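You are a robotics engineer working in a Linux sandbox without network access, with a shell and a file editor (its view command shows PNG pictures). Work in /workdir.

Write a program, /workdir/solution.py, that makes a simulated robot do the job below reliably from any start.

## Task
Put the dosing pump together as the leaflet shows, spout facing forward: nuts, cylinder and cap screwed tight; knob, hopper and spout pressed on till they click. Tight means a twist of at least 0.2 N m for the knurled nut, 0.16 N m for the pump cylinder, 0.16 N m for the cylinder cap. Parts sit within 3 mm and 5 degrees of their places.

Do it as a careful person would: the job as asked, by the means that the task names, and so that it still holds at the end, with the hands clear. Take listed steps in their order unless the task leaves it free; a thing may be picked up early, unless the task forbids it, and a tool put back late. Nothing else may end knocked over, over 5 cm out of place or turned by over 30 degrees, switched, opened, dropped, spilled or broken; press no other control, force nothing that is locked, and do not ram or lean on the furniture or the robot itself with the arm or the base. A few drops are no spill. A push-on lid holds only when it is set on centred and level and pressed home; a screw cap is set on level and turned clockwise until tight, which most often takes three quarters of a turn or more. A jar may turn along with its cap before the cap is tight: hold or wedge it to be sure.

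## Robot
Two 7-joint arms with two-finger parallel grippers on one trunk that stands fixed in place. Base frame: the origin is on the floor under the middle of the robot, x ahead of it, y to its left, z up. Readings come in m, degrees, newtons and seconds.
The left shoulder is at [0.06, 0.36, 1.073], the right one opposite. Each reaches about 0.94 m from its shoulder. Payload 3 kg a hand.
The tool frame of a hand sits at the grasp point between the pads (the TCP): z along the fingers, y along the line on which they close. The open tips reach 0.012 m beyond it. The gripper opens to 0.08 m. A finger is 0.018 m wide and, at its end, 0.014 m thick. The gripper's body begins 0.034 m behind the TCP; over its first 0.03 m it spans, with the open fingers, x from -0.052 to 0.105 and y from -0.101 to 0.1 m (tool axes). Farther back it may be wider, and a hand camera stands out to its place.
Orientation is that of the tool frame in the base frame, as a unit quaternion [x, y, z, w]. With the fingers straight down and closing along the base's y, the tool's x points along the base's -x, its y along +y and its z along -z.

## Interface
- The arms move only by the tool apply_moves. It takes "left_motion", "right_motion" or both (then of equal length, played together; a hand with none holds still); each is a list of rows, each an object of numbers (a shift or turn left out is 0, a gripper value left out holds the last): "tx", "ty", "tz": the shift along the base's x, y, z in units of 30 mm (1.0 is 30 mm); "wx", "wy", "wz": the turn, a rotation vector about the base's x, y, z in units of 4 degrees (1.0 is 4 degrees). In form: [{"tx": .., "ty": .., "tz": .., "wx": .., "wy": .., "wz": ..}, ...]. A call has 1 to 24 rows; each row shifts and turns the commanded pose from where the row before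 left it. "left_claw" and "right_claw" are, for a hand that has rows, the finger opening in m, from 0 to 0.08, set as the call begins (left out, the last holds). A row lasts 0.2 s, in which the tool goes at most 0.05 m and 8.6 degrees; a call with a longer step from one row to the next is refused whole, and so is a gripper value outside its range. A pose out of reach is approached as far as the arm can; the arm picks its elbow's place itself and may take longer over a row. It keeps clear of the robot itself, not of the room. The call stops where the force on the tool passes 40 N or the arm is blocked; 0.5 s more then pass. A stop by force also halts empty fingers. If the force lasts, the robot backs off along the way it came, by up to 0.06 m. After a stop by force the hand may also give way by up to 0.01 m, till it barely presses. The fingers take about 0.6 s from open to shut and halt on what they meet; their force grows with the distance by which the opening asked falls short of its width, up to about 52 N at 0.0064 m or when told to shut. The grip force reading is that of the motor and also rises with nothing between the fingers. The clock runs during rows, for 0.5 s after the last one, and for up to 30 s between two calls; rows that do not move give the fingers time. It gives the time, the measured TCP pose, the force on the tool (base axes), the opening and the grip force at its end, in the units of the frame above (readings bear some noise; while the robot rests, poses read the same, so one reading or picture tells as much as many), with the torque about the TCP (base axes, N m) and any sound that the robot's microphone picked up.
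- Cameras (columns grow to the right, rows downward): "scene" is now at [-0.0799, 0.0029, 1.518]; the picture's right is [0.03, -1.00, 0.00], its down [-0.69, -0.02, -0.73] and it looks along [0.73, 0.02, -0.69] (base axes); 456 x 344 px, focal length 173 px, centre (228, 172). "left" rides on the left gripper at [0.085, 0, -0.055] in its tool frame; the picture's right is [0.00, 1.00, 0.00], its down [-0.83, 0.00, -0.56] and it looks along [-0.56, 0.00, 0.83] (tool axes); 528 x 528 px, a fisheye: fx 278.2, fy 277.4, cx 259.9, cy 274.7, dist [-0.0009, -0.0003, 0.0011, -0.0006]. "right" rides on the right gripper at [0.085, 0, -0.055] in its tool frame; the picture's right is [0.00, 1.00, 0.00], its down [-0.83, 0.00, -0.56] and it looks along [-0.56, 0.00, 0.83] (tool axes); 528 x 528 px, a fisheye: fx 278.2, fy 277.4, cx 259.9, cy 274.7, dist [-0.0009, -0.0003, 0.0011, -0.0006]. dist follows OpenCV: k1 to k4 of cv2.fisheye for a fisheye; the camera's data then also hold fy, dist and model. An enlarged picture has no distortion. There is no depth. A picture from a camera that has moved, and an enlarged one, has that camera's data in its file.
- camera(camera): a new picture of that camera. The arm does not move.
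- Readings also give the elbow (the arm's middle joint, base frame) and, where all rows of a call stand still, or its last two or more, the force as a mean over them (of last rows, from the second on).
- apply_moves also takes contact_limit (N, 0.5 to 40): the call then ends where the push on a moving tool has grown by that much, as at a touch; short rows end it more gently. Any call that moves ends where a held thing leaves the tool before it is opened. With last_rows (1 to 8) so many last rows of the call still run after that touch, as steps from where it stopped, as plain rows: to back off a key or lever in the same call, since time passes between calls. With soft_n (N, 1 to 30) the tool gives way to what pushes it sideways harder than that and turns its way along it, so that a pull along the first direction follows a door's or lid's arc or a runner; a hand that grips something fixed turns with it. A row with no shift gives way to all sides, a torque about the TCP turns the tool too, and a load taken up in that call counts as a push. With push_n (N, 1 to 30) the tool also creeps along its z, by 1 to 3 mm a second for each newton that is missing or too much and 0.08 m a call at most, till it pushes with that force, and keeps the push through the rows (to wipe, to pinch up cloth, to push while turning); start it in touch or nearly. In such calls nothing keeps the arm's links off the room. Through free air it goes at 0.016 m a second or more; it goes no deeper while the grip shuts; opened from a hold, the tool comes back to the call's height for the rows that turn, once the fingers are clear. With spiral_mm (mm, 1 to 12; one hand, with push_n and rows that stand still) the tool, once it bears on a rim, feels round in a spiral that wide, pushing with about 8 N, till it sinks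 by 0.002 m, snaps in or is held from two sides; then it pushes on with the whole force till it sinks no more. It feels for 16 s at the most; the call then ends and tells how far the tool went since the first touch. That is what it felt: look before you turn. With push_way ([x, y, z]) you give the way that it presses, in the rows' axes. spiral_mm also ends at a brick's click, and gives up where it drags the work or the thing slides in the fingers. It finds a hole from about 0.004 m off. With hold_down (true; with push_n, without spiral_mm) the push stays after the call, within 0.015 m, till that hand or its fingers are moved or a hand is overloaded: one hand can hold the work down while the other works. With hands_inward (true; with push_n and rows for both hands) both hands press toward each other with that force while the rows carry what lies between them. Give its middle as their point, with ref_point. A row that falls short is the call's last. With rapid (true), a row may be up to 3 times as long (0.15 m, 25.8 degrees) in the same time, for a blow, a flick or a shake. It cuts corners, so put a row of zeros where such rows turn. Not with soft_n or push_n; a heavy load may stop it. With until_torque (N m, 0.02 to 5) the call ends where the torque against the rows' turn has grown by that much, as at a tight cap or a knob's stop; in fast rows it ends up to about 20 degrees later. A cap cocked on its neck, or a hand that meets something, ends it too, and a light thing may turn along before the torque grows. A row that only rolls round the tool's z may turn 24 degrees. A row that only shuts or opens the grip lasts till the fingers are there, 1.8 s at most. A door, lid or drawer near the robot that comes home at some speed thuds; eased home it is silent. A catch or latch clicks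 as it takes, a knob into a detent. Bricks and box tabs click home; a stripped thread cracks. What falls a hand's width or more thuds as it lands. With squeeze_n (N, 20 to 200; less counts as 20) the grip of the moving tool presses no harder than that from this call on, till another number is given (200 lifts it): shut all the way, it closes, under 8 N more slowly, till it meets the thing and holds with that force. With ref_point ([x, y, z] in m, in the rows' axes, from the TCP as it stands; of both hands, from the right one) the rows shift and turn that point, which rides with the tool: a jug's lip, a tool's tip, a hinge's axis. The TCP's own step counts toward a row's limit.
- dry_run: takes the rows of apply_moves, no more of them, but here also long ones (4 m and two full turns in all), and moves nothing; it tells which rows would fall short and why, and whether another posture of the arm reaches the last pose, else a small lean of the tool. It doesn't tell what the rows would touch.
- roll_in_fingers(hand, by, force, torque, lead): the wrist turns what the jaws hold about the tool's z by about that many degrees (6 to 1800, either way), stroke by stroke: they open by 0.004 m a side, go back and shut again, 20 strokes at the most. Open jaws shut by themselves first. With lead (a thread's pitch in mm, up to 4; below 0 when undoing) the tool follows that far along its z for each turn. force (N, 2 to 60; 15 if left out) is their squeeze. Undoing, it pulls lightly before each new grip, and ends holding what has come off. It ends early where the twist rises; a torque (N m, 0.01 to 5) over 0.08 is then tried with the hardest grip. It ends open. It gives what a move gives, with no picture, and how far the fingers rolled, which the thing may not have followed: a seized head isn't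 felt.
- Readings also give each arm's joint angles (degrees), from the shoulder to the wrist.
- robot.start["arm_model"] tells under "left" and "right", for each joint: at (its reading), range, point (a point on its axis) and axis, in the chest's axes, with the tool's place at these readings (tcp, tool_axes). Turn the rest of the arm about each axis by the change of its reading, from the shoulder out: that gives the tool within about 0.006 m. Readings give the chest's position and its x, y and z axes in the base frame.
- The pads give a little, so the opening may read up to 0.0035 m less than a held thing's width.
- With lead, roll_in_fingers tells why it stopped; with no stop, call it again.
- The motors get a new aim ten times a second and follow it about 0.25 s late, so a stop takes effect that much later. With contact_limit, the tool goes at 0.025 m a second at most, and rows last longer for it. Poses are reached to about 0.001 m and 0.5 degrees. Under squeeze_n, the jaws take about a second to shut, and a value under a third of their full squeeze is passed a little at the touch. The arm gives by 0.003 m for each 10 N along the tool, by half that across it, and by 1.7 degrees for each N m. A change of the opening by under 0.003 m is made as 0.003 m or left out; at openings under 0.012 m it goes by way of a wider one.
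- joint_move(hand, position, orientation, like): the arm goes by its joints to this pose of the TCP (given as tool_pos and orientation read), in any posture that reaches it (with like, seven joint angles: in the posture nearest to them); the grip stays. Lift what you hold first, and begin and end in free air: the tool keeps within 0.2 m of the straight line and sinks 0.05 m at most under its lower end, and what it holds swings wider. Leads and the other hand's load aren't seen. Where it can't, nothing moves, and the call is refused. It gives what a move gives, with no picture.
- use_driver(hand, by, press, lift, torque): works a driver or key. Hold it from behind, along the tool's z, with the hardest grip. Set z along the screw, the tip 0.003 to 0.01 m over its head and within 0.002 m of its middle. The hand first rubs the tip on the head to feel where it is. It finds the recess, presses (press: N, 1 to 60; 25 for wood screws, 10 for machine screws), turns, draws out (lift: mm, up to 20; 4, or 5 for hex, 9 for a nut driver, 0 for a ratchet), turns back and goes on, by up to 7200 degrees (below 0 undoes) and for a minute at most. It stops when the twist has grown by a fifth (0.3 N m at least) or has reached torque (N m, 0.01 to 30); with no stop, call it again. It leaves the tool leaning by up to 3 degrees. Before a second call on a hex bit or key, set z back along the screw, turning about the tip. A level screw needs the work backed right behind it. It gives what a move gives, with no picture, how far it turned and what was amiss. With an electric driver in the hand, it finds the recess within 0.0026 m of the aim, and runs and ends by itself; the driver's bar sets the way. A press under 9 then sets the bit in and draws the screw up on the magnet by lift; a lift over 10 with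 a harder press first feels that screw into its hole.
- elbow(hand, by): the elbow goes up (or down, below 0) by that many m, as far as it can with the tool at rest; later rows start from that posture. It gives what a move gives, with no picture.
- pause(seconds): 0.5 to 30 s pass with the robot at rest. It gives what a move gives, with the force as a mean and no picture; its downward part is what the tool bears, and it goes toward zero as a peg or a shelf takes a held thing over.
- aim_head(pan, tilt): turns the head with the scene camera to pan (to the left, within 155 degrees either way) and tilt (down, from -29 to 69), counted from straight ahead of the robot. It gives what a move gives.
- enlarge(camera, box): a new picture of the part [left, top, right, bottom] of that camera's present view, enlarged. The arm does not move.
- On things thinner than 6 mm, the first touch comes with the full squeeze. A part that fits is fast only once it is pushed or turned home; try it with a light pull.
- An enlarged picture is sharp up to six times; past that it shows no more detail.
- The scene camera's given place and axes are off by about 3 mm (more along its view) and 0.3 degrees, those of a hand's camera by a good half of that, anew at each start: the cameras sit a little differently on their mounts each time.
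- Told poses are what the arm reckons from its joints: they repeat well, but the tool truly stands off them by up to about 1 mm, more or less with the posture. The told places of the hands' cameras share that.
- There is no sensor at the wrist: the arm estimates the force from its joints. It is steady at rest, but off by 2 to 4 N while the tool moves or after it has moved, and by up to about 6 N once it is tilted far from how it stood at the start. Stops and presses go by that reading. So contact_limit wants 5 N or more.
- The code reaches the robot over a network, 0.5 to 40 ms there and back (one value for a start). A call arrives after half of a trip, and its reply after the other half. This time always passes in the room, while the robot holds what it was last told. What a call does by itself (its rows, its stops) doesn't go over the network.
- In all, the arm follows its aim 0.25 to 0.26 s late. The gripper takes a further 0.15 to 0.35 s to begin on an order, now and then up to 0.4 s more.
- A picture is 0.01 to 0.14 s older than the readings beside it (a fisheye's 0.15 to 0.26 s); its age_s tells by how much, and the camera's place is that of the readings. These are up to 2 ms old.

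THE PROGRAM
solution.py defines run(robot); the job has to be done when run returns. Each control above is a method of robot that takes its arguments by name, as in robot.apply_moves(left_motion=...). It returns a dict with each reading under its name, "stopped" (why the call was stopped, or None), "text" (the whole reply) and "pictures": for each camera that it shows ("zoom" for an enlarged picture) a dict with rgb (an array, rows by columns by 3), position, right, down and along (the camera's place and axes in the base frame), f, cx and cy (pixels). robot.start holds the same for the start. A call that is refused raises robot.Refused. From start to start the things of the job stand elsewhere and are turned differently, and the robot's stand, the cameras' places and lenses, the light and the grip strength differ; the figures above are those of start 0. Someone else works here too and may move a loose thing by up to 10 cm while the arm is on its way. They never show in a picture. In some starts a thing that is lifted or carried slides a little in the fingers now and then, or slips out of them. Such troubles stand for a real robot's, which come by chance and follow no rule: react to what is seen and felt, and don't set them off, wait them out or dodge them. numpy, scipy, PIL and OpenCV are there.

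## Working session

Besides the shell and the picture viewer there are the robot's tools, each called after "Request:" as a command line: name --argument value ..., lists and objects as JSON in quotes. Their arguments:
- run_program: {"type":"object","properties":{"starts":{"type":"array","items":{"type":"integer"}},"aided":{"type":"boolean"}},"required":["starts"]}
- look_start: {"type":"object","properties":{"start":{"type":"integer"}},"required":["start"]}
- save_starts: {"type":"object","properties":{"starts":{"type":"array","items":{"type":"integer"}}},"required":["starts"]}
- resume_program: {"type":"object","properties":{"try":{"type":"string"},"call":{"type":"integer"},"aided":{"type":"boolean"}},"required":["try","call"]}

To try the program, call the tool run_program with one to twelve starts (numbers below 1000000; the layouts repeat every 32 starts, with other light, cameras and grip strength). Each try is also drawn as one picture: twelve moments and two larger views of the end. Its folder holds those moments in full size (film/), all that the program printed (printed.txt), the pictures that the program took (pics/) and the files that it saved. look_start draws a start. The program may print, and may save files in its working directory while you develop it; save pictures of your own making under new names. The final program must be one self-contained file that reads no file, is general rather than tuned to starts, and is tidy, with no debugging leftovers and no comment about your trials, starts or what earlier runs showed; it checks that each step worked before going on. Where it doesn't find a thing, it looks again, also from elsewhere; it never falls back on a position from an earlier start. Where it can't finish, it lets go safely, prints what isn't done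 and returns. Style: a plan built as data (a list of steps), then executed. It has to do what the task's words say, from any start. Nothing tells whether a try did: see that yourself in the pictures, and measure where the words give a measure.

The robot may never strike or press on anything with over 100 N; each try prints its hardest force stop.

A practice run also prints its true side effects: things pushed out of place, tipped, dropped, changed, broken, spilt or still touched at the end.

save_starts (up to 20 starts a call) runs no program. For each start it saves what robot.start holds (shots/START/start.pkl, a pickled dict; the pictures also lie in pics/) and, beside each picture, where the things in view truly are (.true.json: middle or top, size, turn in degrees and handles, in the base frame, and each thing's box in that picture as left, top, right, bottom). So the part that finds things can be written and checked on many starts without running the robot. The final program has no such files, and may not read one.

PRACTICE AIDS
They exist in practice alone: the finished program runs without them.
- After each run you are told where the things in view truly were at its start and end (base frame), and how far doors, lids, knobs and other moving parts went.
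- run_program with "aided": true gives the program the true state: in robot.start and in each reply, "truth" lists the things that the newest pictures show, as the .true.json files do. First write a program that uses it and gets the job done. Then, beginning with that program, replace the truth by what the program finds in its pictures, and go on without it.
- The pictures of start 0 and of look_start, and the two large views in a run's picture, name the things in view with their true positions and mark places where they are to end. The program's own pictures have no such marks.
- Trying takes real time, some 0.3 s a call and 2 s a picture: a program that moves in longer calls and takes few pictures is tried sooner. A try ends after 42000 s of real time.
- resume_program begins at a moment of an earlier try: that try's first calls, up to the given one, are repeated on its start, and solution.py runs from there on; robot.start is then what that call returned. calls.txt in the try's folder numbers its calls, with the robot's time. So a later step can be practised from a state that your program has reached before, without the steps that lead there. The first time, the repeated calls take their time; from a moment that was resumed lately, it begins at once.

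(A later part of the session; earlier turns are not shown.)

```bash
cd /workdir && cat dev/p1_vision.py
```

```text
"""Assembles the dosing pump: the plan is the list PLAN at the end, run() works through it."""
from dataclasses import dataclass
from functools import partial

import cv2
import numpy as np
from scipy.spatial.transform import Rotation

MM = 1e-3
TABLE = 0.740
TRAY = TABLE + 5 * MM
UP = np.array([0.0, 0.0, 1.0])


# ---------------------------------------------------------------- frames

def frame(position=(0, 0, 0), rotation=None):
    pose = np.eye(4)
    pose[:3, 3] = position
    if rotation is not None:
        pose[:3, :3] = rotation
    return pose


def turn(axis, degrees):
    return Rotation.from_euler(axis, degrees, degrees=True).as_matrix()


def upright(position, yaw=0.0):
    return frame(position, turn("z", yaw))


def twist(step):
    """The pose made by a shift (m) and a rotation vector (degrees)."""
    return frame(step[:3], cv2.Rodrigues(np.radians(np.asarray(step[3:], float)))[0])


def moved(pose, points):
    return np.asarray(points, float) @ pose[:3, :3].T + pose[:3, 3]


def inverse(pose):
    return frame(-pose[:3, :3].T @ pose[:3, 3], pose[:3, :3].T)


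def place_of(pose):
    return pose[:3, 3].copy()


def yaw_of(pose):
    return float(np.degrees(np.arctan2(pose[1, 0], pose[0, 0])))


def tilt_of(pose):
    return float(np.degrees(np.arccos(np.clip(pose[2, 2], -1, 1))))


def wrapped(degrees, period=360.0):
    return (degrees + period / 2) % period - period / 2


def apart(a, b):
    """The level distance of two points."""
    return float(np.hypot(a[0] - b[0], a[1] - b[1]))


def circle(count):
    angles = (np.arange(count) + 0.5) * 2 * np.pi / count
    return np.stack([np.cos(angles), np.sin(angles), 0 * angles], 1)


# ---------------------------------------------------------------- pictures

class Picture:
    """A camera picture, scaled so that the table top is white, and where it was taken from."""

    def __init__(self, data, pose=None, white=(185.0, 175.0, 165.0)):
        u, _, vt = np.linalg.svd(np.array([data["right"], data["down"], data["along"]]).T)
        self.pose = frame(data["position"], u @ vt) if pose is None else pose
        self.focal = np.array([data["f"], data.get("fy", data["f"])])
        self.centre = np.array([data["cx"], data["cy"]]) - 0.5
        self.dist = data.get("dist") if data.get("model") == "fisheye" else None
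        rgb = np.asarray(data["rgb"], np.float32) / np.float32(white)
        self.rgb = cv2.GaussianBlur(rgb, (0, 0), 0.7)

    @property
    def eye(self):
        return self.pose[:3, 3]

    def project(self, points, pose=None):
        pose = self.pose if pose is None else pose
        local = (points - pose[:3, 3]) @ pose[:3, :3]
        if self.dist is None:
            scale = 1 / np.maximum(local[..., 2], 1e-4)
        else:
            radius = np.hypot(local[..., 0], local[..., 1]) + 1e-12
            angle = np.arctan2(radius, local[..., 2])
            scale = angle * np.polyval([*self.dist[::-1], 1], angle ** 2) / radius
        return self.centre + self.focal * local[..., :2] * scale[..., None]

    def shows(self, pixels, border=3):
        size = np.array(self.rgb.shape[1::-1])
        inside = ((pixels > border) & (pixels < size - 1 - border)).all(-1)
        if self.dist is not None:
            inside &= np.linalg.norm((pixels - self.centre) / self.focal, axis=-1) < 1.0
        return inside

    def sample(self, pixels):
        pixels = np.clip(pixels, -10, 2000).astype(np.float32)
        return cv2.remap(self.rgb, pixels[..., 0], pixels[..., 1], cv2.INTER_LINEAR,
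                         borderMode=cv2.BORDER_REPLICATE)

    def plan(self, xs, ys, height):
        """The level plane at this height seen from above (rows along x), and where it shows."""
        grid = np.stack(np.broadcast_arrays(xs[:, None], ys[None, :], height), -1)
        pixels = self.project(grid)
        return self.sample(pixels), self.shows(pixels)


# Hue and its tolerance (degrees), then the ranges of saturation and of value.
COLOURS = {
    "teal": (192, 16, (0.09, 0.7), (0.25, 0.95)),
    "navy": (229, 18, (0.14, 0.4), (0.2, 0.85)),
    "white": (0, 999, (0.0, 0.1), (0.95, 2.0)),
    "grey": (0, 999, (0.0, 0.12), (0.6, 2.0)),
    "table": (0, 999, (0.0, 0.07), (0.75, 1.3)),
    "slate": (0, 999, (0.0, 0.1), (0.0, 0.85)),
    "black": (0, 999, (0.0, 1.0), (0.0, 0.36)),
    "red": (-3, 11, (0.28, 1.0), (0.3, 2.0)),
    "scarlet": (8, 9, (0.45, 1.0), (0.5, 2.0)),
    "orange": (24, 9, (0.22, 1.0), (0.4, 2.0)),
    "brass": (40, 9, (0.15, 1.0), (0.5, 2.0)),
    "green": (137, 18, (0.25, 1.0), (0.08, 1.3)),
    "blue": (218, 12, (0.42, 1.0), (0.3, 2.0)),
}


def likeness(rgb, colours):
    """How well pixels agree with a named colour, or with one of several ("brass or white"), from 0 to 1."""
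    hsv = cv2.cvtColor(np.ascontiguousarray(rgb, np.float32), cv2.COLOR_RGB2HSV)
    misfits = []
    for colour in colours.split(" or "):
        hue, tolerance, saturations, values = COLOURS[colour]
        misfits.append((wrapped(hsv[..., 0] - hue) / tolerance) ** 4
                       + ((hsv[..., 1] - np.clip(hsv[..., 1], *saturations)) / 0.04) ** 2
                       + ((hsv[..., 2] - np.clip(hsv[..., 2], *values)) / 0.1) ** 2)
    return np.exp(-0.5 * np.min(misfits, 0)).astype(np.float32)


# ---------------------------------------------------------------- shapes (sizes in mm)
# edges(eye) gives points on the edges that face the eye and the way each edge runs there;
# contains(points) tells which points lie inside, so that one shape can hide another.

class Lathe:
    """A turned solid; its profile of (radius, height) runs from below round the outside."""

    def __init__(self, profile, at=(0, 0, 0), rotation=None):
        self.profile = np.array(profile, float) * MM
        self.pose = frame(np.array(at) * MM, rotation)
        self.back = inverse(self.pose)
        run = np.diff(self.profile, axis=0)
        self.lengths = np.linalg.norm(run, axis=1)
        self.normals = run[:, ::-1] * [1, -1] / self.lengths[:, None]
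        self.cell = 0.2 * MM
        corners = np.round(self.profile / self.cell).astype(np.int32)
        mask = np.zeros(corners.max(0)[::-1] + 4, np.uint8)
        cv2.fillPoly(mask, [corners], 1)
        self.mask = cv2.erode(mask, np.ones((3, 3), np.uint8)) > 0

    def contains(self, points):
        local = moved(self.back, points)
        row = np.round(local[..., 2] / self.cell).astype(int)
        column = np.round(np.hypot(local[..., 0], local[..., 1]) / self.cell).astype(int)
        rows, columns = self.mask.shape
        return (row > 0) & self.mask[np.clip(row, 0, rows - 1), np.minimum(column, columns - 1)]

    def edges(self, eye):
        eye = moved(self.back, eye)
        ring = circle(48)
        points, ways = [np.zeros((0, 3))], [np.zeros((0, 3))]
        facing = [n[0] * (ring @ eye - r) + n[1] * (eye[2] - z) > 0
                  for n, (r, z) in zip(self.normals, self.profile)]
        for i in range(1, len(self.profile) - 1):
            before, after = self.normals[i - 1], self.normals[i]
            if before[0] * after[1] - before[1] * after[0] < 0:
                continue
            seen = facing[i - 1] | facing[i]
            points.append(ring[seen] * self.profile[i, 0] + UP * self.profile[i, 1])
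            ways.append(np.cross(UP, ring[seen]))
        for n, start, end, length in zip(self.normals, self.profile, self.profile[1:], self.lengths):
            if n[0] < 0.05:
                continue
            cosine = (start[0] - n[1] * (eye[2] - start[1]) / n[0]) / (np.hypot(*eye[:2]) + 1e-9)
            if abs(cosine) >= 1:
                continue
            count = int(np.ceil(length / (2.5 * MM)))
            along = start + (end - start) * ((np.arange(count) + 0.5) / count)[:, None]
            for side in (-1, 1):
                angle = np.arctan2(eye[1], eye[0]) + side * np.arccos(cosine)
                axes = np.array([[np.cos(angle), np.sin(angle), 0], UP])
                points.append(along @ axes)
                ways.append(np.tile((end - start) @ axes / length, (count, 1)))
        return moved(self.pose, np.vstack(points)), np.vstack(ways) @ self.pose[:3, :3].T


class Ball:
    """A polished ball: its edges are its outline and the line along which it mirrors the horizon."""

    def __init__(self, radius):
        self.radius = radius * MM

    def contains(self, points):
        return np.linalg.norm(points - UP * self.radius, axis=-1) < 0.95 * self.radius

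    def edges(self, eye):
        sight = eye - UP * self.radius
        share, sight = self.radius / np.linalg.norm(sight), sight / np.linalg.norm(sight)
        rim = share * sight + circle(32)[:, :2] @ np.linalg.svd(sight[None])[2][1:] * np.sqrt(1 - share ** 2)
        horizon = sight + circle(32) - 0.1 * UP
        loops = [rim, horizon / np.linalg.norm(horizon, axis=1, keepdims=True)]
        ways = np.vstack([np.roll(loop, 1, 0) - np.roll(loop, -1, 0) for loop in loops])
        return (UP + np.vstack(loops)) * self.radius, ways / np.linalg.norm(ways, axis=1, keepdims=True)


class Slab:
    """A box, or with no height a painted patch; of a box only the outline counts as edges."""

    def __init__(self, size, at=(0, 0, 0)):
        self.size, self.at = np.array(size) * MM, np.array(at) * MM

    def contains(self, points):
        return (np.abs(points - self.at - UP * self.size[2] / 2) < self.size / 2 - 0.3 * MM).all(-1)

    def edges(self, eye):
        points, ways = [], []
        for out, way in ((0, 1), (1, 0)):
            count = int(self.size[way] / (4 * MM))
            for side in (-1, 1):
                line = np.zeros((count, 3))
                line[:, way] = ((np.arange(count) + 0.5) / count - 0.5) * (self.size[way] - 2 * MM)
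                line[:, out] = side * self.size[out] / 2
                if side * (eye - self.at)[out] < self.size[out] / 2 + 2 * MM:
                    line[:, 2] = self.size[2]
                points.append(line + self.at)
                ways.append(np.tile(np.eye(3)[way], (count, 1)))
        return np.vstack(points), np.vstack(ways)


class Rim:
    """The mouth of a hole, or a painted circle, in a level face."""

    def __init__(self, diameter, at):
        self.radius, self.at = diameter * MM / 2, np.array(at) * MM

    def contains(self, points):
        return np.zeros(points.shape[:-1], bool)

    def edges(self, eye):
        ring = circle(int(np.clip(self.radius * 2 * np.pi / (2 * MM), 20, 40)))
        return self.at + ring * self.radius, np.cross(UP, ring)


class Lines:
    """Straight marks, each given by its two ends."""

    def __init__(self, ends):
        self.ends = np.array(ends, float) * MM

    def contains(self, points):
        return np.zeros(points.shape[:-1], bool)

    def edges(self, eye):
        start, run = self.ends[:, None, 0], self.ends[:, None, 1] - self.ends[:, None, 0]
        points = start + run * np.linspace(0.1, 0.9, 8)[None, :, None]
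        ways = np.broadcast_to(run / np.linalg.norm(run, axis=-1, keepdims=True), points.shape)
        return points.reshape(-1, 3), ways.reshape(-1, 3)


class Placed:
    """A shape, or a whole model, at a pose."""

    def __init__(self, shape, pose):
        self.shape, self.pose, self.back = shape, pose, inverse(pose)

    def contains(self, points):
        return self.shape.contains(moved(self.back, points))

    def edges(self, eye):
        points, ways = self.shape.edges(moved(self.back, eye))
        return moved(self.pose, points), ways @ self.pose[:3, :3].T


def dots(colour, radius, at):
    return colour, (circle(12) * radius + at) * MM


def stripes(colour, length, offsets, height):
    xs = np.linspace(-length / 2, length / 2, 15)
    return colour, np.array([(x, y, height) for x in xs for y in offsets]) * MM


def border(colour, x, y, height):
    shares = np.linspace(-1, 1, 12)
    return colour, np.array([point for a in shares for b in (-1, 1)
                             for point in ((a * x, b * y, height), (b * x, a * y, height))]) * MM


@dataclass(eq=False)
class Model:
    """How a kind of part looks. Its origin is the middle of its foot; sizes are in m."""
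    shapes: list
    paint: list          # colours and points that bear them
    face: float          # height of the level face by which it is first found
    height: float
    breadth: float       # how far it reaches from its x axis
    length: float = 0.0  # of a flat part, along its x
    period: float = 0.0  # the turn after which it looks the same; 0 if it is round

    def box(self, pose, margin):
        """The corners of a box round it."""
        x, y = max(self.length / 2, self.breadth) + margin, self.breadth + margin
        return moved(pose, [(a, b, c) for a in (-x, x) for b in (-y, y) for c in (0, self.height)])

    def edges(self, eye):
        found = [shape.edges(eye) for shape in self.shapes]
        return np.vstack([f[0] for f in found]), np.vstack([f[1] for f in found])

    def contains(self, points):
        inside = np.zeros(points.shape[:-1], bool)
        near = (points[..., 2] > 0) & (points[..., 2] < self.height) & (np.abs(points[..., 1]) < self.breadth)
        near &= np.abs(points[..., 0]) < max(self.length / 2, self.breadth)
        if near.any():
            inside[near] = np.any([shape.contains(points[near]) for shape in self.shapes], 0)
        return inside


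STUD, PORT = 93, 55


def plate(height, rims, paint, period):
    holes = [Rim(diameter, (x, 0, height)) for x, diameter in rims + [(-STUD, 9.2), (STUD, 9.2)]]
    return Model([Slab((216, 48, height))] + holes, paint, height * MM, height * MM, 24 * MM, 216 * MM, period)


def turned(profile, paint, face, *marks):
    radius, height = np.max(profile, 0) * MM
    return Model([Lathe(profile), *marks], paint, face * MM, height, radius)


STUD_PROFILE = [(0, 0), (4, 0), (4, 64), (3, 65), (0, 65)]
POCKETS = [(-PORT, 24.6), (0, 11.6), (PORT, 24.6)]
MODELS = {
    "tray": Model([Slab((284, 244, 11))], [border("navy", 134, 115, 11), border("table", 156, 136, 11)],
                  11 * MM, 11 * MM, 122 * MM, 284 * MM, 180),
    "stand": Model([Slab((240, 120, 14))] + [Slab((42, 22, 0), (u, -43.5, 14)) for u in (-PORT, PORT)]
                   + [Lathe(STUD_PROFILE, (u, 0, 14)) for u in (-STUD, STUD)],
                   [stripes("teal", 220, (-20, 20, 50), 14), dots("green", 9, (-PORT, -44, 14)),
                    dots("orange", 9, (PORT, -44, 14))], 14 * MM, 79 * MM, 60 * MM, 240 * MM, 360),
    "block": plate(30, POCKETS, [stripes("white", 200, (-18, 18), 30)], 180),
    "gasket": plate(3, POCKETS, [stripes("scarlet", 200, (-18, 18), 3)], 180),
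    "cover": plate(20, [(-PORT, 36), (-PORT, 18.2), (-PORT, 16.4), (0, 24.4), (PORT, 32), (PORT, 14.2), (PORT, 12.4)],
                   [stripes("grey", 200, (-21, 21), 20), dots("green", 14, (-PORT, 0, 20)),
                    dots("orange", 12, (PORT, 0, 20))], 360),
    "seat": turned([(0, 0), (10.5, 0), (12, 1.5), (11.8, 23.8), (9.7, 24), (8.5, 22.8), (8.5, 6), (0, 6)],
                   [dots("blue", 10.5, (0, 0, 24))], 24),
    "ball": Model([Ball(8)], [dots("grey", 3, (0, 0, 16)), dots("navy", 11.5, (0, 0, 6))], 11 * MM, 16 * MM, 8 * MM),
    "nut": turned([(0, 0), (9, 0), (9, 5), (12.3, 5), (13.7, 6.5), (13.7, 16.5), (12.3, 18), (4.3, 18), (4.3, 1), (0, 1)],
                  [dots("brass or white", 9, (0, 0, 18))], 18),
    "cylinder": turned([(0, 10), (17, 10), (16.8, 75.8), (14.4, 76), (12.9, 74.5), (12.9, 14), (0, 14)],
                       [dots("black", 6, (0, 0, 76)), dots("grey", 15.5, (0, 0, 76))], 76,
                       *[Rim(34.2, (0, 0, z)) for z in range(25, 60, 8)]),
    "piston": turned([(0, 0), (11.5, 0), (12.5, 1), (12.5, 16), (5, 16), (4.8, 91.8), (3.5, 92), (3.5, 99), (2.5, 100),
                      (0, 100)], [dots("white", 9, (0, 0, 16))], 16),
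    "cap": turned([(0, 0), (20.8, 0), (20.7, 15.9), (5.6, 16), (5.6, 1), (0, 1)],
                  [dots("black or slate", 13, (0, 0, 16)), dots("black", 2.5, (0, 0, 16))], 16),
    "knob": turned([(0, 0), (13, 0), (13, 18), (9, 22), (0, 22)],
                   [dots("red", 6, (0, 0, 22)), dots("red", 13.2, (0, 0, 13))], 20),
    "hopper": turned([(0, 10), (11, 10), (11, 34), (28, 60), (28, 92), (26, 92), (26, 61), (0, 35)],
                     [dots("green", 18, (0, 0, 92))], 92),
    "spout": Model([Lathe([(0, 10), (10, 10), (10, 42), (8, 44), (0, 44)]),
                    Lathe([(3.1, 10), (3.1, 39)], (0, 0, 34.3), turn("x", 90))],
                   [dots("orange", 5, (0, 0, 44)), dots("orange", 1, (0, 0, 44))], 43 * MM, 44 * MM, 10 * MM, 0, 360),
}
# The ends of the pins that a nut, the cap and the knob go over; their origin is the tip.
PINS = {
    "stud": Placed(Lathe([(0, 0), (4, 0), (4, 11), (3, 12), (0, 12)]), frame(-12 * MM * UP)),
    "rod": Placed(Lathe([(0, 0), (4.8, 0), (4.8, 19.8), (3.5, 20), (3.5, 27), (2.5, 28), (0, 28)]), frame(-28 * MM * UP)),
}


def fingertips(width):
    """The outlines of the two pads as the hand's camera sees them, in the tool's frame."""
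    outline = [((8.95, -5.4), (8.95, 9.6)), ((1, 9.6), (8.95, 9.6)), ((1, -5.4), (8.95, -5.4))]
    marks = [[(9, side * (width / 2 / MM + y), z) for y, z in ends] for side in (-1, 1) for ends in outline]
    pads = [("black", np.array([(9, side * (width / 2 / MM + y), z) for y in (3, 7) for z in (-3, 2, 7)]) * MM)
            for side in (-1, 1)]
    return Model([Lines(marks)], pads, 0.0, 0.0, 0.0)


# ---------------------------------------------------------------- finding and measuring

SIGHT_STEPS = np.r_[1:12:1.0, 12:40:2.0, 40:150:4.0] * MM


@dataclass
class Sighting:
    pose: np.ndarray
    support: float   # share of the model's edges that the picture bears out
    colour: float    # how well its colours agree

    @property
    def score(self):
        return self.support * min(1.0, self.colour / 0.75)


def best(sightings):
    return max(sightings, key=lambda seen: seen.score, default=Sighting(np.eye(4), 0.0, 0.0))


def in_sight(picture, model, pose, points, hidden):
    """Which of the model's points the picture shows, with neither the model nor anything else before them."""
    shown = picture.shows(picture.project(moved(pose, points)))
    sight = moved(inverse(pose), picture.eye) - points[shown]
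    sight /= np.linalg.norm(sight, axis=1, keepdims=True)
    rays = points[shown, None] + sight[:, None] * SIGHT_STEPS[None, :, None]
    blocked = model.contains(rays)
    if hidden is not None:
        blocked |= hidden(moved(pose, rays))
    shown[shown] = ~blocked.any(1)
    return shown


def outline(picture, model, pose, hidden):
    """The points of the model's edges that the picture shows, and the way each edge runs there."""
    points, ways = model.edges(moved(inverse(pose), picture.eye))
    shown = in_sight(picture, model, pose, points, hidden)
    return points[shown], ways[shown]


def edges_in(picture, pose, points, ways):
    """The pixels of edge points, the edges' normals there and the pixels per m."""
    pixels = picture.project(moved(pose, points))
    runs = picture.project(moved(pose, points + 0.1 * MM * ways)) - pixels
    normals = runs[:, ::-1] * [1, -1] / (np.linalg.norm(runs, axis=1, keepdims=True) + 1e-9)
    return pixels, normals, picture.focal[0] / np.linalg.norm(moved(pose, points) - picture.eye, axis=1)


def contrast_across(picture, pixels, normals, offsets):
    """How fast the colour changes across each edge point, at each offset (pixels) from it."""
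    line = pixels[:, None] + normals[:, None] * offsets[None, :, None]
    aside = (normals[:, ::-1] * [1, -1])[:, None]
    colours = sum(picture.sample(line + step * aside) for step in (-1.2, 0, 1.2)) / 3
    return np.linalg.norm(np.gradient(colours, offsets, axis=1), axis=-1)


def best_shift(picture, pixels, normals, reach):
    """The shift of the whole outline (pixels) that lays it on the most contrast."""
    step = max(1.0, reach / 14)
    steps = np.arange(-np.ceil(reach / step), np.ceil(reach / step) + 1) * step
    shifts = np.stack(np.meshgrid(steps, steps), -1).reshape(-1, 2)
    lines = pixels[None] + shifts[:, None]
    gap = normals * max(1.0, 0.7 * step)
    contrast = np.linalg.norm(picture.sample(lines + gap) - picture.sample(lines - gap), axis=-1)
    return shifts[np.argmax((contrast / (contrast + 0.15)).mean(1))]


def match_edges(picture, pose, points, ways, reach, slide):
    """For each edge point of a model, the nearest clear edge in the picture."""
    pixels, normals, scale = edges_in(picture, pose, points, ways)
    if slide:
        pixels = pixels + best_shift(picture, pixels, normals, slide * np.median(scale))
    window = max(2.0, reach * np.median(scale))
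    offsets = np.arange(-np.ceil(window) - 1, np.ceil(window) + 1.1, 0.5)
    contrast = contrast_across(picture, pixels, normals, offsets)
    left, middle, right = contrast[:, :-2], contrast[:, 1:-1], contrast[:, 2:]
    peaks = np.where((middle >= left) & (middle > right), middle, 0)
    best = np.argmax(peaks * np.exp(-(offsets[1:-1] / window) ** 2), 1)
    left, middle, right, peak = (a[np.arange(len(best)), best] for a in (left, middle, right, peaks))
    found = offsets[best + 1] + 0.25 * (right - left) / np.maximum(2 * middle - left - right, 1e-6) * (peak > 0)
    weight = np.clip((peak - 0.015) / 0.05, 0, 1)
    return pixels + normals * found[:, None], normals, scale, weight


def colour_agreement(picture, model, pose, hidden):
    marks = []
    for colour, points in model.paint:
        points = points[in_sight(picture, model, pose, points, hidden)]
        if len(points) >= 3:
            marks.append(likeness(picture.sample(picture.project(moved(pose, points))[None]), colour).mean())
    return float(np.mean(marks) + np.min(marks)) / 2 if marks else 0.0


def standing(model):
    """How far a part that stands level may be from its guess: shifts (m) and turns (degrees)."""
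    return np.array([10 * MM, 10 * MM, (0.3 if model.length else 0.03) * MM, 0.02, 0.02, 5 if model.period else 1e-3])


def fit(picture, model, guess, spread=None, slide=3 * MM, hidden=None):
    """Moves the guess till the model's edges lie on the picture's; spread tells how far it may be off."""
    spread = standing(model) if spread is None else np.asarray(spread, float)
    values = np.zeros(6)
    for index, reach in enumerate(np.array([1.5, 1.5, 1.0, 0.6, 0.4]) * MM):
        pose = guess @ twist(values * spread)
        if index < 2:
            points, ways = outline(picture, model, pose, hidden)
            if len(points) < 12:
                return Sighting(guess, 0.0, 0.0)
        pixels, normals, scale, weight = match_edges(picture, pose, points, ways, reach, slide if index == 0 else 0)
        grain = np.maximum(0.3 * MM, 0.6 / scale)

        def misses(trial):
            return ((picture.project(moved(guess @ twist(trial * spread), points)) - pixels) * normals).sum(1) / scale

        miss, trust = misses(values), weight
        slopes = np.stack([misses(values + step) - miss for step in 1e-3 * np.eye(6)], 1) / 1e-3
        for _ in range(4):
            weighted = slopes.T * trust / grain ** 2
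            values = values - np.linalg.solve(weighted @ slopes + np.eye(6), weighted @ miss + values)
            miss = misses(values)
            trust = weight / (1 + (miss / np.maximum(0.4 * reach, 0.6 * grain)) ** 2) ** 2
    pose = guess @ twist(values * spread)
    support = float((weight * np.exp(-0.5 * (miss / grain) ** 2)).mean())
    return Sighting(pose, support, colour_agreement(picture, model, pose, hidden))


def guesses(picture, model, area, foot, yaws, count):
    """The likeliest upright poses within area (x and y ranges), by the model's top face in a plan view."""
    cell = 2.5 * MM if model.length else 1.0 * MM
    half = int((1.1 * np.hypot(model.length / 2, model.breadth) + 6 * MM) / cell)
    xs, ys = (np.arange(low - half * cell, high + (half + 1) * cell, cell) for low, high in area)
    plan, shown = picture.plan(xs, ys, foot + model.face)
    plan = cv2.GaussianBlur(plan, (0, 0), 0.7)
    gx, gy = np.gradient(plan, axis=(0, 1))
    xx, yy, xy = (gx * gx).sum(-1), (gy * gy).sum(-1), (gx * gy).sum(-1)
    fields = [(xx - yy) / (xx + yy + 0.003), 2 * xy / (xx + yy + 0.003)]
    fields += [likeness(plan, colour) for colour, _ in model.paint]
    fields = [np.float32(f * shown) for f in fields]
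    points, ways = model.edges(UP * 10)
    level = (np.abs(points[:, 2] - model.face) < 3.5 * MM) & (np.abs(ways[:, 2]) < 0.1)
    points, ways = points[level], ways[level]

    def matched(values, spots, weights):
        kernel = np.zeros((2 * half + 1, 2 * half + 1), np.float32)
        np.add.at(kernel, tuple((np.round(spots[:, :2] / cell).astype(int) + half).T), weights / len(spots))
        return cv2.filter2D(values, -1, kernel)[half:-half, half:-half]

    scores = []
    for yaw in yaws:
        rotation = turn("z", yaw)
        double = 2 * (np.arctan2(ways[:, 1], ways[:, 0]) + np.radians(yaw + 90))
        spots = points @ rotation.T
        outline = matched(fields[0], spots, np.cos(double)) + matched(fields[1], spots, np.sin(double))
        colours = [matched(f, marks @ rotation.T, 1.0) for f, (_, marks) in zip(fields[2:], model.paint)]
        scores.append(np.maximum(outline, 0) * (0.05 + np.mean(colours, 0) + np.min(colours, 0)) / 2)
    best, which = np.max(scores, 0), np.argmax(scores, 0)
    found = []
    for _ in range(count):
        i, j = np.unravel_index(np.argmax(best), best.shape)
        if best[i, j] < 0.03:
            break
        found.append(upright((xs[i + half], ys[j + half], foot), yaws[which[i, j]]))
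        cv2.circle(best, (int(j), int(i)), int(min(model.breadth, 25 * MM) / cell), 0, -1)
    return found


def best_turn(picture, model, place, yaws, hidden):
    """The upright pose at this place whose outline lies on the most contrast."""
    def merit(pose):
        pixels, normals, _ = edges_in(picture, pose, *outline(picture, model, pose, hidden))
        if not len(pixels):
            return -np.inf
        contrast = contrast_across(picture, pixels, normals, np.arange(-2.0, 2.1)).max(1)
        return (contrast / (contrast + 0.03) - 0.5).sum()

    return max((upright(place, yaw) for yaw in yaws), key=merit)


def detect(picture, model, area, floor, yaws=None, count=3, hidden=None):
    """The sightings of a model that stands upright within area, on the height floor(place)."""
    if yaws is None:
        yaws = np.arange(0, model.period or 1, 4.0)
    found = []
    for guess in guesses(picture, model, area, floor(np.mean(area, 1)), yaws if model.length else yaws[:1], count):
        guess[2, 3] = floor(place_of(guess))
        seen = fit(picture, model, guess, hidden=hidden)
        if model.period and not model.length and seen.score > 0.15:
            seen = fit(picture, model, best_turn(picture, model, place_of(seen.pose), yaws, hidden), hidden=hidden)
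        found.append(seen)
    return found
```

```bash
cd /workdir && cat dev/p2_arm.py
```

```text
# ---------------------------------------------------------------- the arms

DOWN = np.diag([-1.0, 1.0, -1.0])
ROW_KEYS = ("tx", "ty", "tz", "wx", "wy", "wz")
LEAFLET_LINE = 0.92  # the leaflet stands behind this x
HOPELESS = 20.0      # drawbacks from which on a pose is not used


class Setback(Exception):
    """Something went wrong that another attempt may mend."""


def pointing(yaw, lean=0.0):
    """The tool's rotation with the fingers down, leaning by lean toward the bearing yaw."""
    return turn("z", yaw) @ turn("y", -lean) @ DOWN


def heading(poses):
    return np.degrees(np.arctan2(-poses[..., 0, 1], poses[..., 1, 1]))


def lean_of(pose):
    forward, _, upward = turn("z", -heading(pose)) @ pose[:3, 2]
    return float(np.degrees(np.arctan2(forward, -upward)))


def raised(pose, height):
    return frame(UP * height) @ pose


def difference(start, end):
    """The shift (m) and the rotation vector (degrees), in base axes, from one pose to another."""
    return end[:3, 3] - start[:3, 3], np.degrees(Rotation.from_matrix(end[:3, :3] @ start[:3, :3].T).as_rotvec())


def carried(poses, points):
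    """The points as each of several poses carries them."""
    return np.einsum("nij,pj->npi", poses[:, :3, :3], points) + poses[:, None, :3, 3]


def lattice(xs, ys, zs):
    return np.stack(np.meshgrid(xs, ys, zs), -1).reshape(-1, 3) * MM


def finger_points(width):
    inner = width / 2 / MM
    return np.vstack([lattice((-9, 0, 9), np.outer((-1, 1), (inner, inner + 14 + 0.3 * (12 - z))), z)
                      for z in (12, -3, -18, -33)])


BODY_POINTS = np.vstack([lattice((-21, -10, 0, 10, 21), np.linspace(-101, 101, 21), -34),
                         lattice((-21, 21), np.linspace(-101, 101, 21), -75),
                         lattice((-53, -40, -28), (-16, 0, 16), (-44, -80)),
                         lattice((35, 50, 68, 86, 105), (-15, 0, 15), (-40, -80))])


def beside_and_above(points, posts):
    """How far points are from the sides, and over the tops, of upright posts (rows of x, y, radius, top)."""
    offsets = points[..., None, :] - posts[:, [0, 1, 3]]
    return np.hypot(offsets[..., 0], offsets[..., 1]) - posts[:, 2], offsets[..., 2]


def gaps(points, posts):
    """How far each set of points keeps from the posts."""
    beside, above = beside_and_above(points, posts)
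    apart_both_ways = (beside > 0) & (above > 0)
    return np.where(apart_both_ways, np.hypot(beside, above), np.maximum(beside, above)).min((-1, -2), initial=1.0)


def lack(value, wanted, unit):
    """A cost that grows with how far a value falls short of what is wanted."""
    return (np.maximum(wanted - value, 0) / unit) ** 2


def strain(roll):
    """The cost of a wrist that is turned this far from the middle of its range."""
    return lack(-np.abs(wrapped(roll)), -125, 6)


class Hand:
    """One arm with its gripper and camera; obstacles() gives the posts that it has to keep clear of."""

    def __init__(self, robot, side, obstacles):
        self.robot, self.side, self.obstacles = robot, side, obstacles
        self.sign = 1 if side == "left" else -1
        self.shoulder = np.array([0.06, 0.36 * self.sign, 1.073])
        self.clicked = False
        self.read(robot.start)
        self.aim = self.pose.copy()
        self.lens = Picture(robot.start["pictures"][side])
        self.camera = inverse(self.pose) @ self.lens.pose
        self.white = np.ones(3)
        self.load = None

    def read(self, reply):
        rotation = Rotation.from_quat(reply[f"{self.side}_orientation"]).as_matrix()
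        self.pose = frame(reply[f"{self.side}_tool_pos"], rotation)
        self.force = np.array(reply[f"{self.side}_force"])
        self.width = reply[f"{self.side}_width"]
        self.wrist = self.sign * (reply[f"{self.side}_joint angles"][6] + 45)
        self.clicked |= "snap" in str(reply.get("heard"))
        return reply

    # ---- what the arm can do

    def easy_yaw(self, places):
        """The tool's yaw that leaves the wrist in the middle of its range."""
        offsets = places - self.shoulder
        return np.degrees(np.arctan2(offsets[..., 1], offsets[..., 0])) - 45 * self.sign

    def roll(self, poses):
        return wrapped(heading(poses) - self.easy_yaw(poses[..., :3, 3]))

    def reach_to_spare(self, poses):
        along = poses[..., :3, 2]
        flange = poses[..., :3, 3] - 0.207 * along - self.shoulder
        return 0.719 - np.hypot((flange * along).sum(-1), np.linalg.norm(np.cross(flange, along), axis=-1) - 0.088)

    def drawbacks(self, poses, width, posts, watched=None):
        """For each tool pose a cost: for a stretched arm, a wrung wrist, a tight spot and a blocked view."""
        posts = posts[np.linalg.norm(posts[:, :2] - poses[:, :2, 3].mean(0), axis=1) < 0.2]
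        body = carried(poses, BODY_POINTS)
        reach = np.minimum(self.reach_to_spare(poses), self.reach_to_spare(raised(poses, 0.18)) + 5 * MM)
        cost = (lack(reach, 16 * MM, 3.3 * MM) + strain(self.roll(poses))
                + lack(gaps(body, posts), 10 * MM, 2.1 * MM)
                + lack(gaps(carried(poses, finger_points(width)), posts), 5 * MM, 1.5 * MM)
                + lack(body[..., 2].min(1), TABLE + 25 * MM, 2.5 * MM)
                + lack(LEAFLET_LINE - body[..., 0].max(1), 0, 25 * MM))
        if watched is not None:
            eyes = (poses @ self.camera)[:, None, :3, 3] + 25 * MM * UP
            cost += 4 * (gaps(eyes + (watched - eyes) * np.linspace(0, 0.7, 12)[:, None], posts) < 3 * MM)
        return cost

    # ---- moving

    def play(self, rows, claw=None, firmly=False, **options):
        """Plays rows and tells whether they were stopped; a stop that wasn't asked for is a setback."""
        may_stop = firmly or any(name in options for name in ("contact_limit", "until_torque", "push_n"))
        if claw is not None:
            options[f"{self.side}_claw"] = float(np.clip(claw, 0, 0.08))
        for first in range(0, len(rows), 24):
            reply = self.read(self.robot.apply_moves(**{f"{self.side}_motion": rows[first:first + 24]}, **options))
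            if reply["stopped"]:
                self.aim = self.pose.copy()
                if not may_stop or "left the tool" in reply["stopped"]:
                    raise Setback(reply["stopped"])
                return True
        return False

    def move(self, *poses, stride=0.035, still=0, **options):
        """Goes through the poses on straight lines."""
        rows = []
        for pose in poses:
            shift, rotation = difference(self.aim, pose)
            count = max(1, int(np.ceil(max(np.linalg.norm(shift) / stride, np.linalg.norm(rotation) / 8.3))))
            rows += [dict(zip(ROW_KEYS, (np.r_[shift / 0.03, rotation / 4] / count).tolist()))] * count
            self.aim = pose.copy()
        return self.play(rows + [{}] * still, **options)

    def rise(self, height, **options):
        return self.move(raised(self.aim, height), **options)

    def spin(self, degrees, **options):
        """Sets the fingers, then turns the upright tool clockwise about itself."""
        count = max(1, int(np.ceil(abs(degrees) / 24)))
        self.aim = frame(place_of(self.aim), turn("z", -degrees) @ self.aim[:3, :3])
        return self.play([{}] + [{"wz": float(-degrees / count / 4)}] * count, **options)

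    def resume_aim(self):
        """At rest in free air: takes the measured pose for the commanded one if the two have come apart."""
        shift, rotation = difference(self.aim, self.pose)
        if np.linalg.norm(shift) > 1.5 * MM or np.linalg.norm(rotation) > 0.9:
            self.aim = self.pose.copy()

    def route(self, goal, count):
        """Poses straight across from the present aim to the goal, at no height, that keep the wrist in range."""
        ends = [np.r_[pose[:2, 3], 0, self.roll(pose), lean_of(pose)] for pose in (self.aim, goal)]
        return np.array([frame(way[:3], pointing(self.easy_yaw(way[:3]) + way[3], way[4]))
                         for way in np.linspace(*ends, count)])

    def travel(self, goal, **options):
        """Goes up as far as need be, across and down to the goal, and comes to rest there."""
        points = [BODY_POINTS, finger_points(max(self.width, options.get("claw", 0)))]
        if self.load:
            points.append(moved(self.load.grip, self.load.part.sole()))
        points = carried(self.route(goal, 24), np.vstack(points))
        beside, above = beside_and_above(points, self.obstacles())
        height = max(self.aim[2, 3], goal[2, 3], TABLE + 50 * MM - points[..., 2].min(),
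                     15 * MM - above[beside < 15 * MM].min(initial=1.0))
        first = 0 if height > self.aim[2, 3] + 4 * MM else 1
        last = 4 if height > goal[2, 3] + 4 * MM else 3
        self.move(*raised(self.route(goal, 4), height)[first:last], goal, still=2, **options)
        self.resume_aim()

    def settle(self, goal, yaw_slack=3.0):
        """Goes to a near pose as exactly as the arm can."""
        self.move(goal, stride=0.015, still=1)
        for _ in range(2):
            shift, rotation = difference(self.pose, goal)
            if np.hypot(*shift[:2]) < 0.45 * MM and abs(shift[2]) < 1.0 * MM and abs(rotation[2]) < yaw_slack:
                break
            self.move(frame(place_of(self.aim) + shift, turn("z", rotation[2]) @ self.aim[:3, :3]), still=1)

    def screw_home(self, torque, pitch):
        """Screws on what is between the fingers; tells whether the twist rose to the torque."""
        reply = self.read(self.robot.roll_in_fingers(hand=self.side, by=900, force=15, torque=torque, lead=pitch))
        self.aim = self.pose.copy()
        return "torque asked for" in (reply["stopped"] or "")

    def close_on(self, width, squeeze):
        self.move(claw=0, still=2, squeeze_n=squeeze)
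        if abs(self.width - width) > 2.5 * MM:
            raise Setback(f"the jaws shut to {self.width / MM:.0f} mm instead of {width / MM:.0f} mm")

    # ---- seeing

    def view(self):
        """The camera's whole view."""
        data = self.robot.camera(camera=self.side)["pictures"][self.side]
        return Picture(data, self.pose @ self.camera, self.white)

    def closeup(self, points):
        """An enlarged picture that takes in these points."""
        pixels = self.lens.project(points, self.pose @ self.camera)
        low, high = pixels.min(0), pixels.max(0)
        half = float(np.clip((high - low).max() / 2, 44, 190))
        middle = np.clip((low + high) / 2, half + 1, 527 - half)
        box = [int(round(v)) for v in (*(middle - half), *(middle + half))]
        data = self.robot.enlarge(camera=self.side, box=box)["pictures"]["zoom"]
        return Picture(data, self.pose @ self.camera, self.white)

    def calibrate(self):
        """Takes the white from the table top, and the camera's seat from where it shows the open fingertips."""
        self.white = np.ones(3)
        view = self.view()
        plan, shown = view.plan(np.arange(0.58, 0.9, 4 * MM), view.eye[1] + np.arange(-0.3, 0.3, 4 * MM), TABLE)
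        brightness = plan[shown].sum(1)
        self.white = np.median(plan[shown][brightness > np.median(brightness)], 0)
        picture = self.closeup(moved(self.pose, lattice(9, (-60, 60), (-10, 15))))
        seen = best(fit(picture, fingertips(self.width), frame(depth * picture.pose[:3, 2]) @ self.pose,
                        [3 * MM] * 3 + [0.15] * 3, slide=7 * MM) for depth in np.arange(-10, 11, 2) * MM)
        if seen.score > 0.5:
            self.camera = inverse(seen.pose) @ picture.pose

    def hides(self, points):
        """Which points lie within the fingers or the palm."""
        x, y, z = np.moveaxis(moved(inverse(self.pose), points), -1, 0)
        depth = np.abs(y) - self.width / 2
        fingers = (np.abs(x) < 0.011) & (z < 0.013) & (depth > -0.0005) & (depth < 0.016 + 0.3 * (0.012 - z))
        return fingers | ((np.abs(x) < 0.023) & (np.abs(y) < 0.103) & (z < -0.033))
```

```bash
cd /workdir && sed -n 1,360p dev/p3_job.py
```

```text
# ---------------------------------------------------------------- the parts and the bench

@dataclass(frozen=True)
class Grip:
    """How a kind of part is held, in mm, N and degrees."""
    height: float        # of the TCP over the part's foot
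    width: float         # what the jaws read on it
    opening: float       # on the way to it
    squeeze: float
    leans: tuple
    ways: tuple = (0,)   # the tool's yaws on the part
    shift: float = 0.0   # of the TCP from the part's axis, along the way

    def holds(self):
        """The tool's poses in the part's frame."""
        return [frame(turn("z", way) @ (self.shift, 0, self.height) * MM, pointing(way, lean) @ turn("z", flip))
                for way in self.ways for lean in self.leans for flip in (0, 180)]


FLAT, LOW, TALL = (0, -10, 10), (0, 10, 20), (0, 10, 20, 30, 40)
GRIPS = {
    "block": Grip(24, 48, 64, 200, FLAT),
    "gasket": Grip(3, 47.4, 64, 20, (0,)),
    "cover": Grip(16, 48, 64, 200, FLAT),
    "hopper": Grip(84, 54.6, 75, 30, TALL),
    "knob": Grip(16, 24.7, 45, 30, LOW),
    "spout": Grip(48.5, 18.5, 38, 40, LOW, (45, 135), 5.5),
    "seat": Grip(22, 23, 45, 30, LOW),
    "piston": Grip(85, 9.3, 35, 30, TALL),
    "cylinder": Grip(68, 33.4, 55, 30, TALL),
    "cap": Grip(17, 41, 60, 30, LOW),
    "nut": Grip(16, 27, 48, 30, LOW),
    "ball": Grip(18.5, 14.6, 35, 20, (0,)),
}
PAIRED = ("seat", "ball", "nut")
RIBS = 12 * MM  # the gasket lies on ribs in its tray


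@dataclass(eq=False)
class Part:
    kind: str
    pose: np.ndarray
    fast: bool = False  # it has clicked home

    @property
    def model(self):
        return MODELS[self.kind]

    def spine(self):
        half = max(self.model.length / 2 - self.model.breadth, 0) / MM
        return lattice(np.linspace(-half, half, 1 + int(half / 10)), 0, 0)

    def sole(self):
        """Points round its foot, in its own frame."""
        return (self.spine()[:, None] + circle(8) * self.model.breadth).reshape(-1, 3)

    def posts(self, base=np.eye(4)):
        """Upright posts that cover it: rows of x, y, radius and top."""
        return [(x, y, self.model.breadth, z + self.model.height) for x, y, z in moved(base @ self.pose, self.spine())]


@dataclass
class Load:
    part: Part
    grip: np.ndarray     # the part's pose in the tool's frame
    turning: np.ndarray  # its turn at its place on the stand


def flat(place):
    return complex(place[0], place[1])


def outside(tray, points):
    """How far points of the table, given as complex numbers, lie outside a tray."""
    local = (points - flat(place_of(tray))) / flat(tray[:, 0])
    return np.maximum(np.abs(local.real) - MODELS["tray"].length / 2, np.abs(local.imag) - MODELS["tray"].breadth)


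def around(place, reach):
    return np.array([(place[0] - reach, place[0] + reach), (place[1] - reach, place[1] + reach)])


def group(shapes):
    """Shapes that are fitted as one; they lie within the room of the finished pump."""
    return Model(shapes, [], 0.0, 0.19, 0.06, 0.24)


def any_of(*tests):
    return lambda points: np.any([test(points) for test in tests], 0)


class Bench:
    """What is known of the things on the table, and how the hands look for them."""

    def __init__(self, robot):
        self.hands = self.left, self.right = Hand(robot, "left", self.posts), Hand(robot, "right", self.posts)
        self.busy = None
        self.stand = None
        self.loose = []
        self.fitted = []  # with their poses in the stand's frame
        self.last_seen = {}
        self.trays = {}
        self.front = 0.57

    def site(self, u, height):
        return self.stand @ frame((u * MM, 0, height * MM))

    def posts(self, without=None):
        posts = [post for part in self.loose if part is not without for post in part.posts()]
        if self.stand is not None:
            posts += [post for part in self.fitted if part is not without for post in part.posts(self.stand)]
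            posts += [(x, y, 4 * MM, z) for x, y, z in moved(self.stand, lattice((-STUD, STUD), 0, 79))]
        return np.array(posts).reshape(-1, 4)

    def assembly(self, without=None):
        return group([MODELS["stand"]] + [Placed(part.model, part.pose) for part in self.fitted if part is not without])

    def floor(self, kind, place):
        if kind == "stand" or not any(outside(tray, flat(place)) < 0 for tray in self.trays.values()):
            return TABLE
        return TRAY + RIBS if kind == "gasket" else TRAY

    # ---- sharing the room

    def use(self, hand):
        """Gives the room over the table to this hand."""
        if self.busy not in (hand, None):
            self.park(self.busy)
        self.busy = hand
        return hand

    @staticmethod
    def park(hand):
        place = np.array([0.5, 0.42 * hand.sign, 1.0])
        hand.travel(frame(place, pointing(hand.easy_yaw(place) + np.clip(hand.roll(hand.aim), -90, 90))))

    def overlook(self, spot):
        """Brings a free hand to where its camera overlooks this spot of the table."""
        hand = self.use(min(self.hands, key=lambda h: apart(h.shoulder, spot) + bool(h.load) - 0.1 * (h is self.busy)))
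        way = np.array([spot[0] - 0.04, spot[1]]) - hand.shoulder[:2]
        way *= min(1.0, 0.76 / np.linalg.norm(way))
        hand.travel(frame((*hand.shoulder[:2] + way, 1.01), pointing(0)), claw=0.08)
        return hand

    def lookouts(self, near):
        """Looks from over this spot first, then from over all the others."""
        others = [(x, y) for x in (0.66, 0.84) for y in (-0.45, -0.2, 0.05, 0.3, 0.55)]
        for spot in [near] + sorted(others, key=lambda spot: apart(spot, near)):
            yield self.overlook(spot), around(spot, 0.17)

    # ---- finding

    def note_tray(self, hand, picture):
        area = around((0.75, picture.eye[1]), 0.18)
        seen = best(detect(picture, MODELS["tray"], area, lambda _: TABLE, np.arange(0, 180, 3.0), 3, hand.hides))
        if seen.score < 0.15:
            raise Setback("no tray is in view")
        self.trays[hand.side] = seen.pose
        return place_of(seen.pose)

    def note_front(self, picture):
        xs = np.arange(0.45, 0.65, 3 * MM)
        plan, shown = picture.plan(xs, picture.eye[1] + np.arange(-0.2, 0.2, 5 * MM), TABLE)
        on_table = (likeness(plan, "table") * shown).mean(1)
        self.front = xs[np.argmax(on_table[4:] - on_table[:-4]) + 2]

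    def missing(self, kind):
        known = self.loose + self.fitted + [hand.load.part for hand in self.hands if hand.load]
        return (2 if kind in PAIRED else 1) - sum(part.kind == kind for part in known)

    def scan(self, hand, kinds, area):
        """Notes the parts of these kinds that stand within the area and aren't known yet."""
        if MODELS[kinds[0]].length:
            views = [(hand.view(), area)]
        else:
            halves = [[(low, (low + high) / 2), ((low + high) / 2, high)] for low, high in area]
            tiles = [np.array([xs, ys]) for xs in halves[0] for ys in halves[1]]
            views = [(hand.closeup(lattice(*(tile + (-0.02, 0.02)) / MM, (TABLE / MM, 840))), tile) for tile in tiles]
        eye = views[0][0].eye
        for kind in kinds:
            sightings = [seen for picture, tile in views for seen in
                         detect(picture, MODELS[kind], tile, partial(self.floor, kind), hidden=hand.hides)]
            for seen in sorted(sightings, key=lambda seen: -seen.score):
                part, posts = Part(kind, seen.pose), self.posts()
                sight_line = np.linspace(moved(part.pose, UP * part.model.face), eye, 60)
                in_the_clear = (gaps(moved(part.pose, part.spine()), posts) > 0.6 * part.model.breadth
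                                and gaps(sight_line, posts) > 0)
                if seen.score > 0.3 and in_the_clear and self.missing(kind):
                    self.loose.append(part)

    def find(self, kind):
        """A loose part of this kind; if none is known, the table is searched."""
        places = self.lookouts(self.last_seen.get(kind, (0.76, 0.35 if MODELS[kind].length else -0.25)))
        while not any(part.kind == kind for part in self.loose):
            hand, area = next(places, (None, None))
            if hand is None:
                raise Setback(f"the {kind} is nowhere to be seen")
            self.scan(hand, [kind], area)
        return next(part for part in self.loose if part.kind == kind)

    def find_stand(self):
        for hand, area in self.lookouts((0.75, 0.06) if self.stand is None else place_of(self.stand)):
            picture = hand.view()
            sightings = [fit(picture, self.assembly(), guess, standing(MODELS["stand"]), 6 * MM, hand.hides)
                         for guess in guesses(picture, MODELS["stand"], area, TABLE, np.arange(0, 360, 4.0), 3)]
            for seen in sightings:
                seen.colour = colour_agreement(picture, MODELS["stand"], seen.pose, hand.hides)
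            if self.stand is not None:
                sightings.append(fit(picture, self.assembly(), self.stand, standing(MODELS["stand"]), 6 * MM, hand.hides))
                sightings[-1].colour = sightings[-1].support * 1.5
            seen = best(sightings)
            if seen.score > 0.25:
                self.stand = upright((*seen.pose[:2, 3], TABLE), yaw_of(seen.pose))
                return
        raise Setback("the stand is nowhere to be seen")

    # ---- measuring from close by

    def measure_loose(self, hand, part):
        """Measures a part from over it, and forgets it if it is gone."""
        model, before = part.model, place_of(part.pose)
        picture = hand.closeup(model.box(part.pose, 20 * MM))
        yaws = yaw_of(part.pose) + np.array([0, -4, 4, -8, 8, -12, 12] if model.period else [0])
        seen = best(detect(picture, model, around(before, 20 * MM), lambda _: before[2], yaws, 2, hand.hides))
        self.last_seen[part.kind] = before
        if seen.score < 0.33:
            self.loose.remove(part)
            raise Setback(f"the {part.kind} is not where it was")
        part.pose = upright((*seen.pose[:2, 3], before[2]), yaw_of(seen.pose))
        if apart(before, place_of(part.pose)) > 10 * MM:
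            raise Setback(f"the {part.kind} has been moved")

    @staticmethod
    def measure_load(hand):
        """Measures how the part sits in the fingers."""
        model, guess = hand.load.part.model, hand.pose @ hand.load.grip
        picture = hand.closeup(model.box(guess, 10 * MM))
        tilt = max(0.3, model.height / (80 * MM))
        if model.length:
            spread = (3 * MM, 0.5 * MM, 3 * MM, 0.3, 3, 0.5)
        else:
            spread = (2 * MM, 2 * MM, 0.05 * MM, tilt, tilt, 3 if model.period else 1e-3)
        seen = fit(picture, model, guess, spread, 2 * MM, hand.hides)
        if seen.support < 0.4 or apart(place_of(seen.pose), place_of(guess)) > 2 * MM:
            slid = (5 * MM, 5 * MM, 5 * MM, 6, 6, 5 if model.period else 1e-3)
            seen = max(seen, fit(picture, model, guess, slid, 8 * MM, hand.hides), key=lambda seen: seen.support)
        if seen.support < 0.25:
            raise Setback(f"the {hand.load.part.kind} can't be made out in the fingers")
        hand.load.grip = inverse(hand.pose) @ seen.pose

    def screens(self, hand):
        """What hides the stand from a hand's camera."""
        if not hand.load:
            return hand.hides
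        return any_of(hand.hides, Placed(hand.load.part.model, hand.pose @ hand.load.grip).contains)

    def measure_stand(self, hand, points, without=None):
        """Measures the stand, with what is on it, by the edges near these points; gives the picture."""
        picture, hidden = hand.closeup(points), self.screens(hand)
        if without:
            hidden = any_of(hidden, Placed(without.model, self.stand @ without.pose).contains)
        seen = fit(picture, self.assembly(without), self.stand, (5 * MM, 5 * MM, 0.03 * MM, 0.02, 0.02, 0.7),
                   4 * MM, hidden)
        if seen.support < 0.3:
            raise Setback("the stand is not where it was")
        self.stand = upright((*seen.pose[:2, 3], TABLE), yaw_of(seen.pose))
        return picture

    def measure_fitted(self, hand, part):
        """Where a part sits on the stand, chiefly how high; None if it isn't there."""
        picture = self.measure_stand(hand, part.model.box(self.stand @ part.pose, 18 * MM), without=part)
        hidden = any_of(hand.hides, Placed(self.assembly(part), self.stand).contains)
        spread = (0.5 * MM, 0.5 * MM, 4 * MM, 1, 1, 3 if part.model.period else 1e-3)
        seen = fit(picture, part.model, self.stand @ part.pose, spread, 6 * MM, hidden)
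        return inverse(self.stand) @ seen.pose if seen.support > 0.15 else None

    # ---- after a setback

    def recover(self):
        """Frees the working hand, and looks where the stand is now."""
        hand = self.busy
        if hand is None:
            return
        if hand.load and abs(hand.width - GRIPS[hand.load.part.kind].width * MM) > 3 * MM:
            self.last_seen[hand.load.part.kind] = place_of(hand.pose)
            hand.load = None
        if not hand.load:
            hand.move(claw=hand.width + 12 * MM, still=1)
        hand.move(raised(hand.pose, 30 * MM), contact_limit=20, still=2)
        hand.resume_aim()
        if self.stand is not None and not hand.load:
            self.find_stand()

    def clear_hands(self):
        """Puts back what a hand still holds, and takes the hands away."""
        for hand in self.hands:
            if hand.load:
                goal = hand.load.part.pose @ inverse(hand.load.grip)
                self.use(hand).travel(raised(goal, 30 * MM))
                hand.move(goal, contact_limit=8)
                hand.move(claw=hand.width + 12 * MM, still=1)
                self.loose.append(hand.load.part)
                hand.load = None
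                hand.rise(40 * MM)
        self.use(None)


# ---------------------------------------------------------------- steps

class Survey:
    """Calibrates the cameras and finds the trays, the parts and the stand."""

    def __str__(self):
        return "finding the parts"

    def do(self, bench):
        for hand, plates in ((bench.right, False), (bench.left, True)):
            bench.use(hand).travel(frame((0.72, 0.39 if plates else -0.22, 1.02), pointing(0)), claw=0.08)
            hand.calibrate()
            view = hand.view()
            bench.note_front(view)
            kinds = [kind for kind in GRIPS if bool(MODELS[kind].length) == plates]
            bench.scan(hand, kinds, around(bench.note_tray(hand, view), 0.14))
        bench.find_stand()


class BringNear:
    """Draws the stand by its studs to where the arms can work on it with the tool upright.

    Points of the table are complex numbers here. A stand that is pulled by one stud trails
    behind it like a cart, with TRAIL for its wheelbase."""
    TRAIL = 0.2
    SIDES = np.array([-1, 1])[:, None, None]
    WAYS = np.exp(1j * np.radians(np.arange(0, 360, 15)))[:, None]
    LENGTHS = np.arange(1, 11) * 0.02
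    RIM = np.r_[np.add.outer((-60j, 60j), np.linspace(-120, 120, 13)).ravel(),
                np.add.outer((-120, 120), np.linspace(-40j, 40j, 5)).ravel()] * MM

    def __str__(self):
        return "bringing the stand within reach"

    def room(self, bench, centres, axes):
        """How far the stand keeps from the trays, from parts outside them and from tipping over the table's edge."""
        rim = centres[..., None] + axes[..., None] * self.RIM
        strays = [post for part in bench.loose if part.pose[2, 3] < TRAY for post in part.posts()]
        return np.min([15 * MM + 3 * (rim.real.min(-1) - bench.front)]
                      + [outside(tray, rim).min(-1) for tray in bench.trays.values()]
                      + [np.abs(rim - flat(post)).min(-1) - post[2] for post in strays], 0)

    @staticmethod
    def awkwardness(bench, cover, centres, axes):
        """The cost of working on the stand there: for reach and for turning the cover to fit it."""
        left, right = bench.hands
        studs = np.max([np.abs(centres + u * MM * axes - flat(right.shoulder)) for u in (-STUD, STUD)], 0)
        rolls = [np.angle(axis / (centre - flat(left.shoulder)), deg=True) + 45
                 for centre, axis in ((centres, axes), (flat(place_of(cover)), flat(cover[:, 0])))]
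        return (lack(-studs, -0.775, 5 * MM) + lack(-np.abs(centres - flat(left.shoulder)), -0.77, 5 * MM)
                + np.min([strain(rolls[0] + flip) + strain(rolls[1] + flip) for flip in (0, 180)], 0))
```

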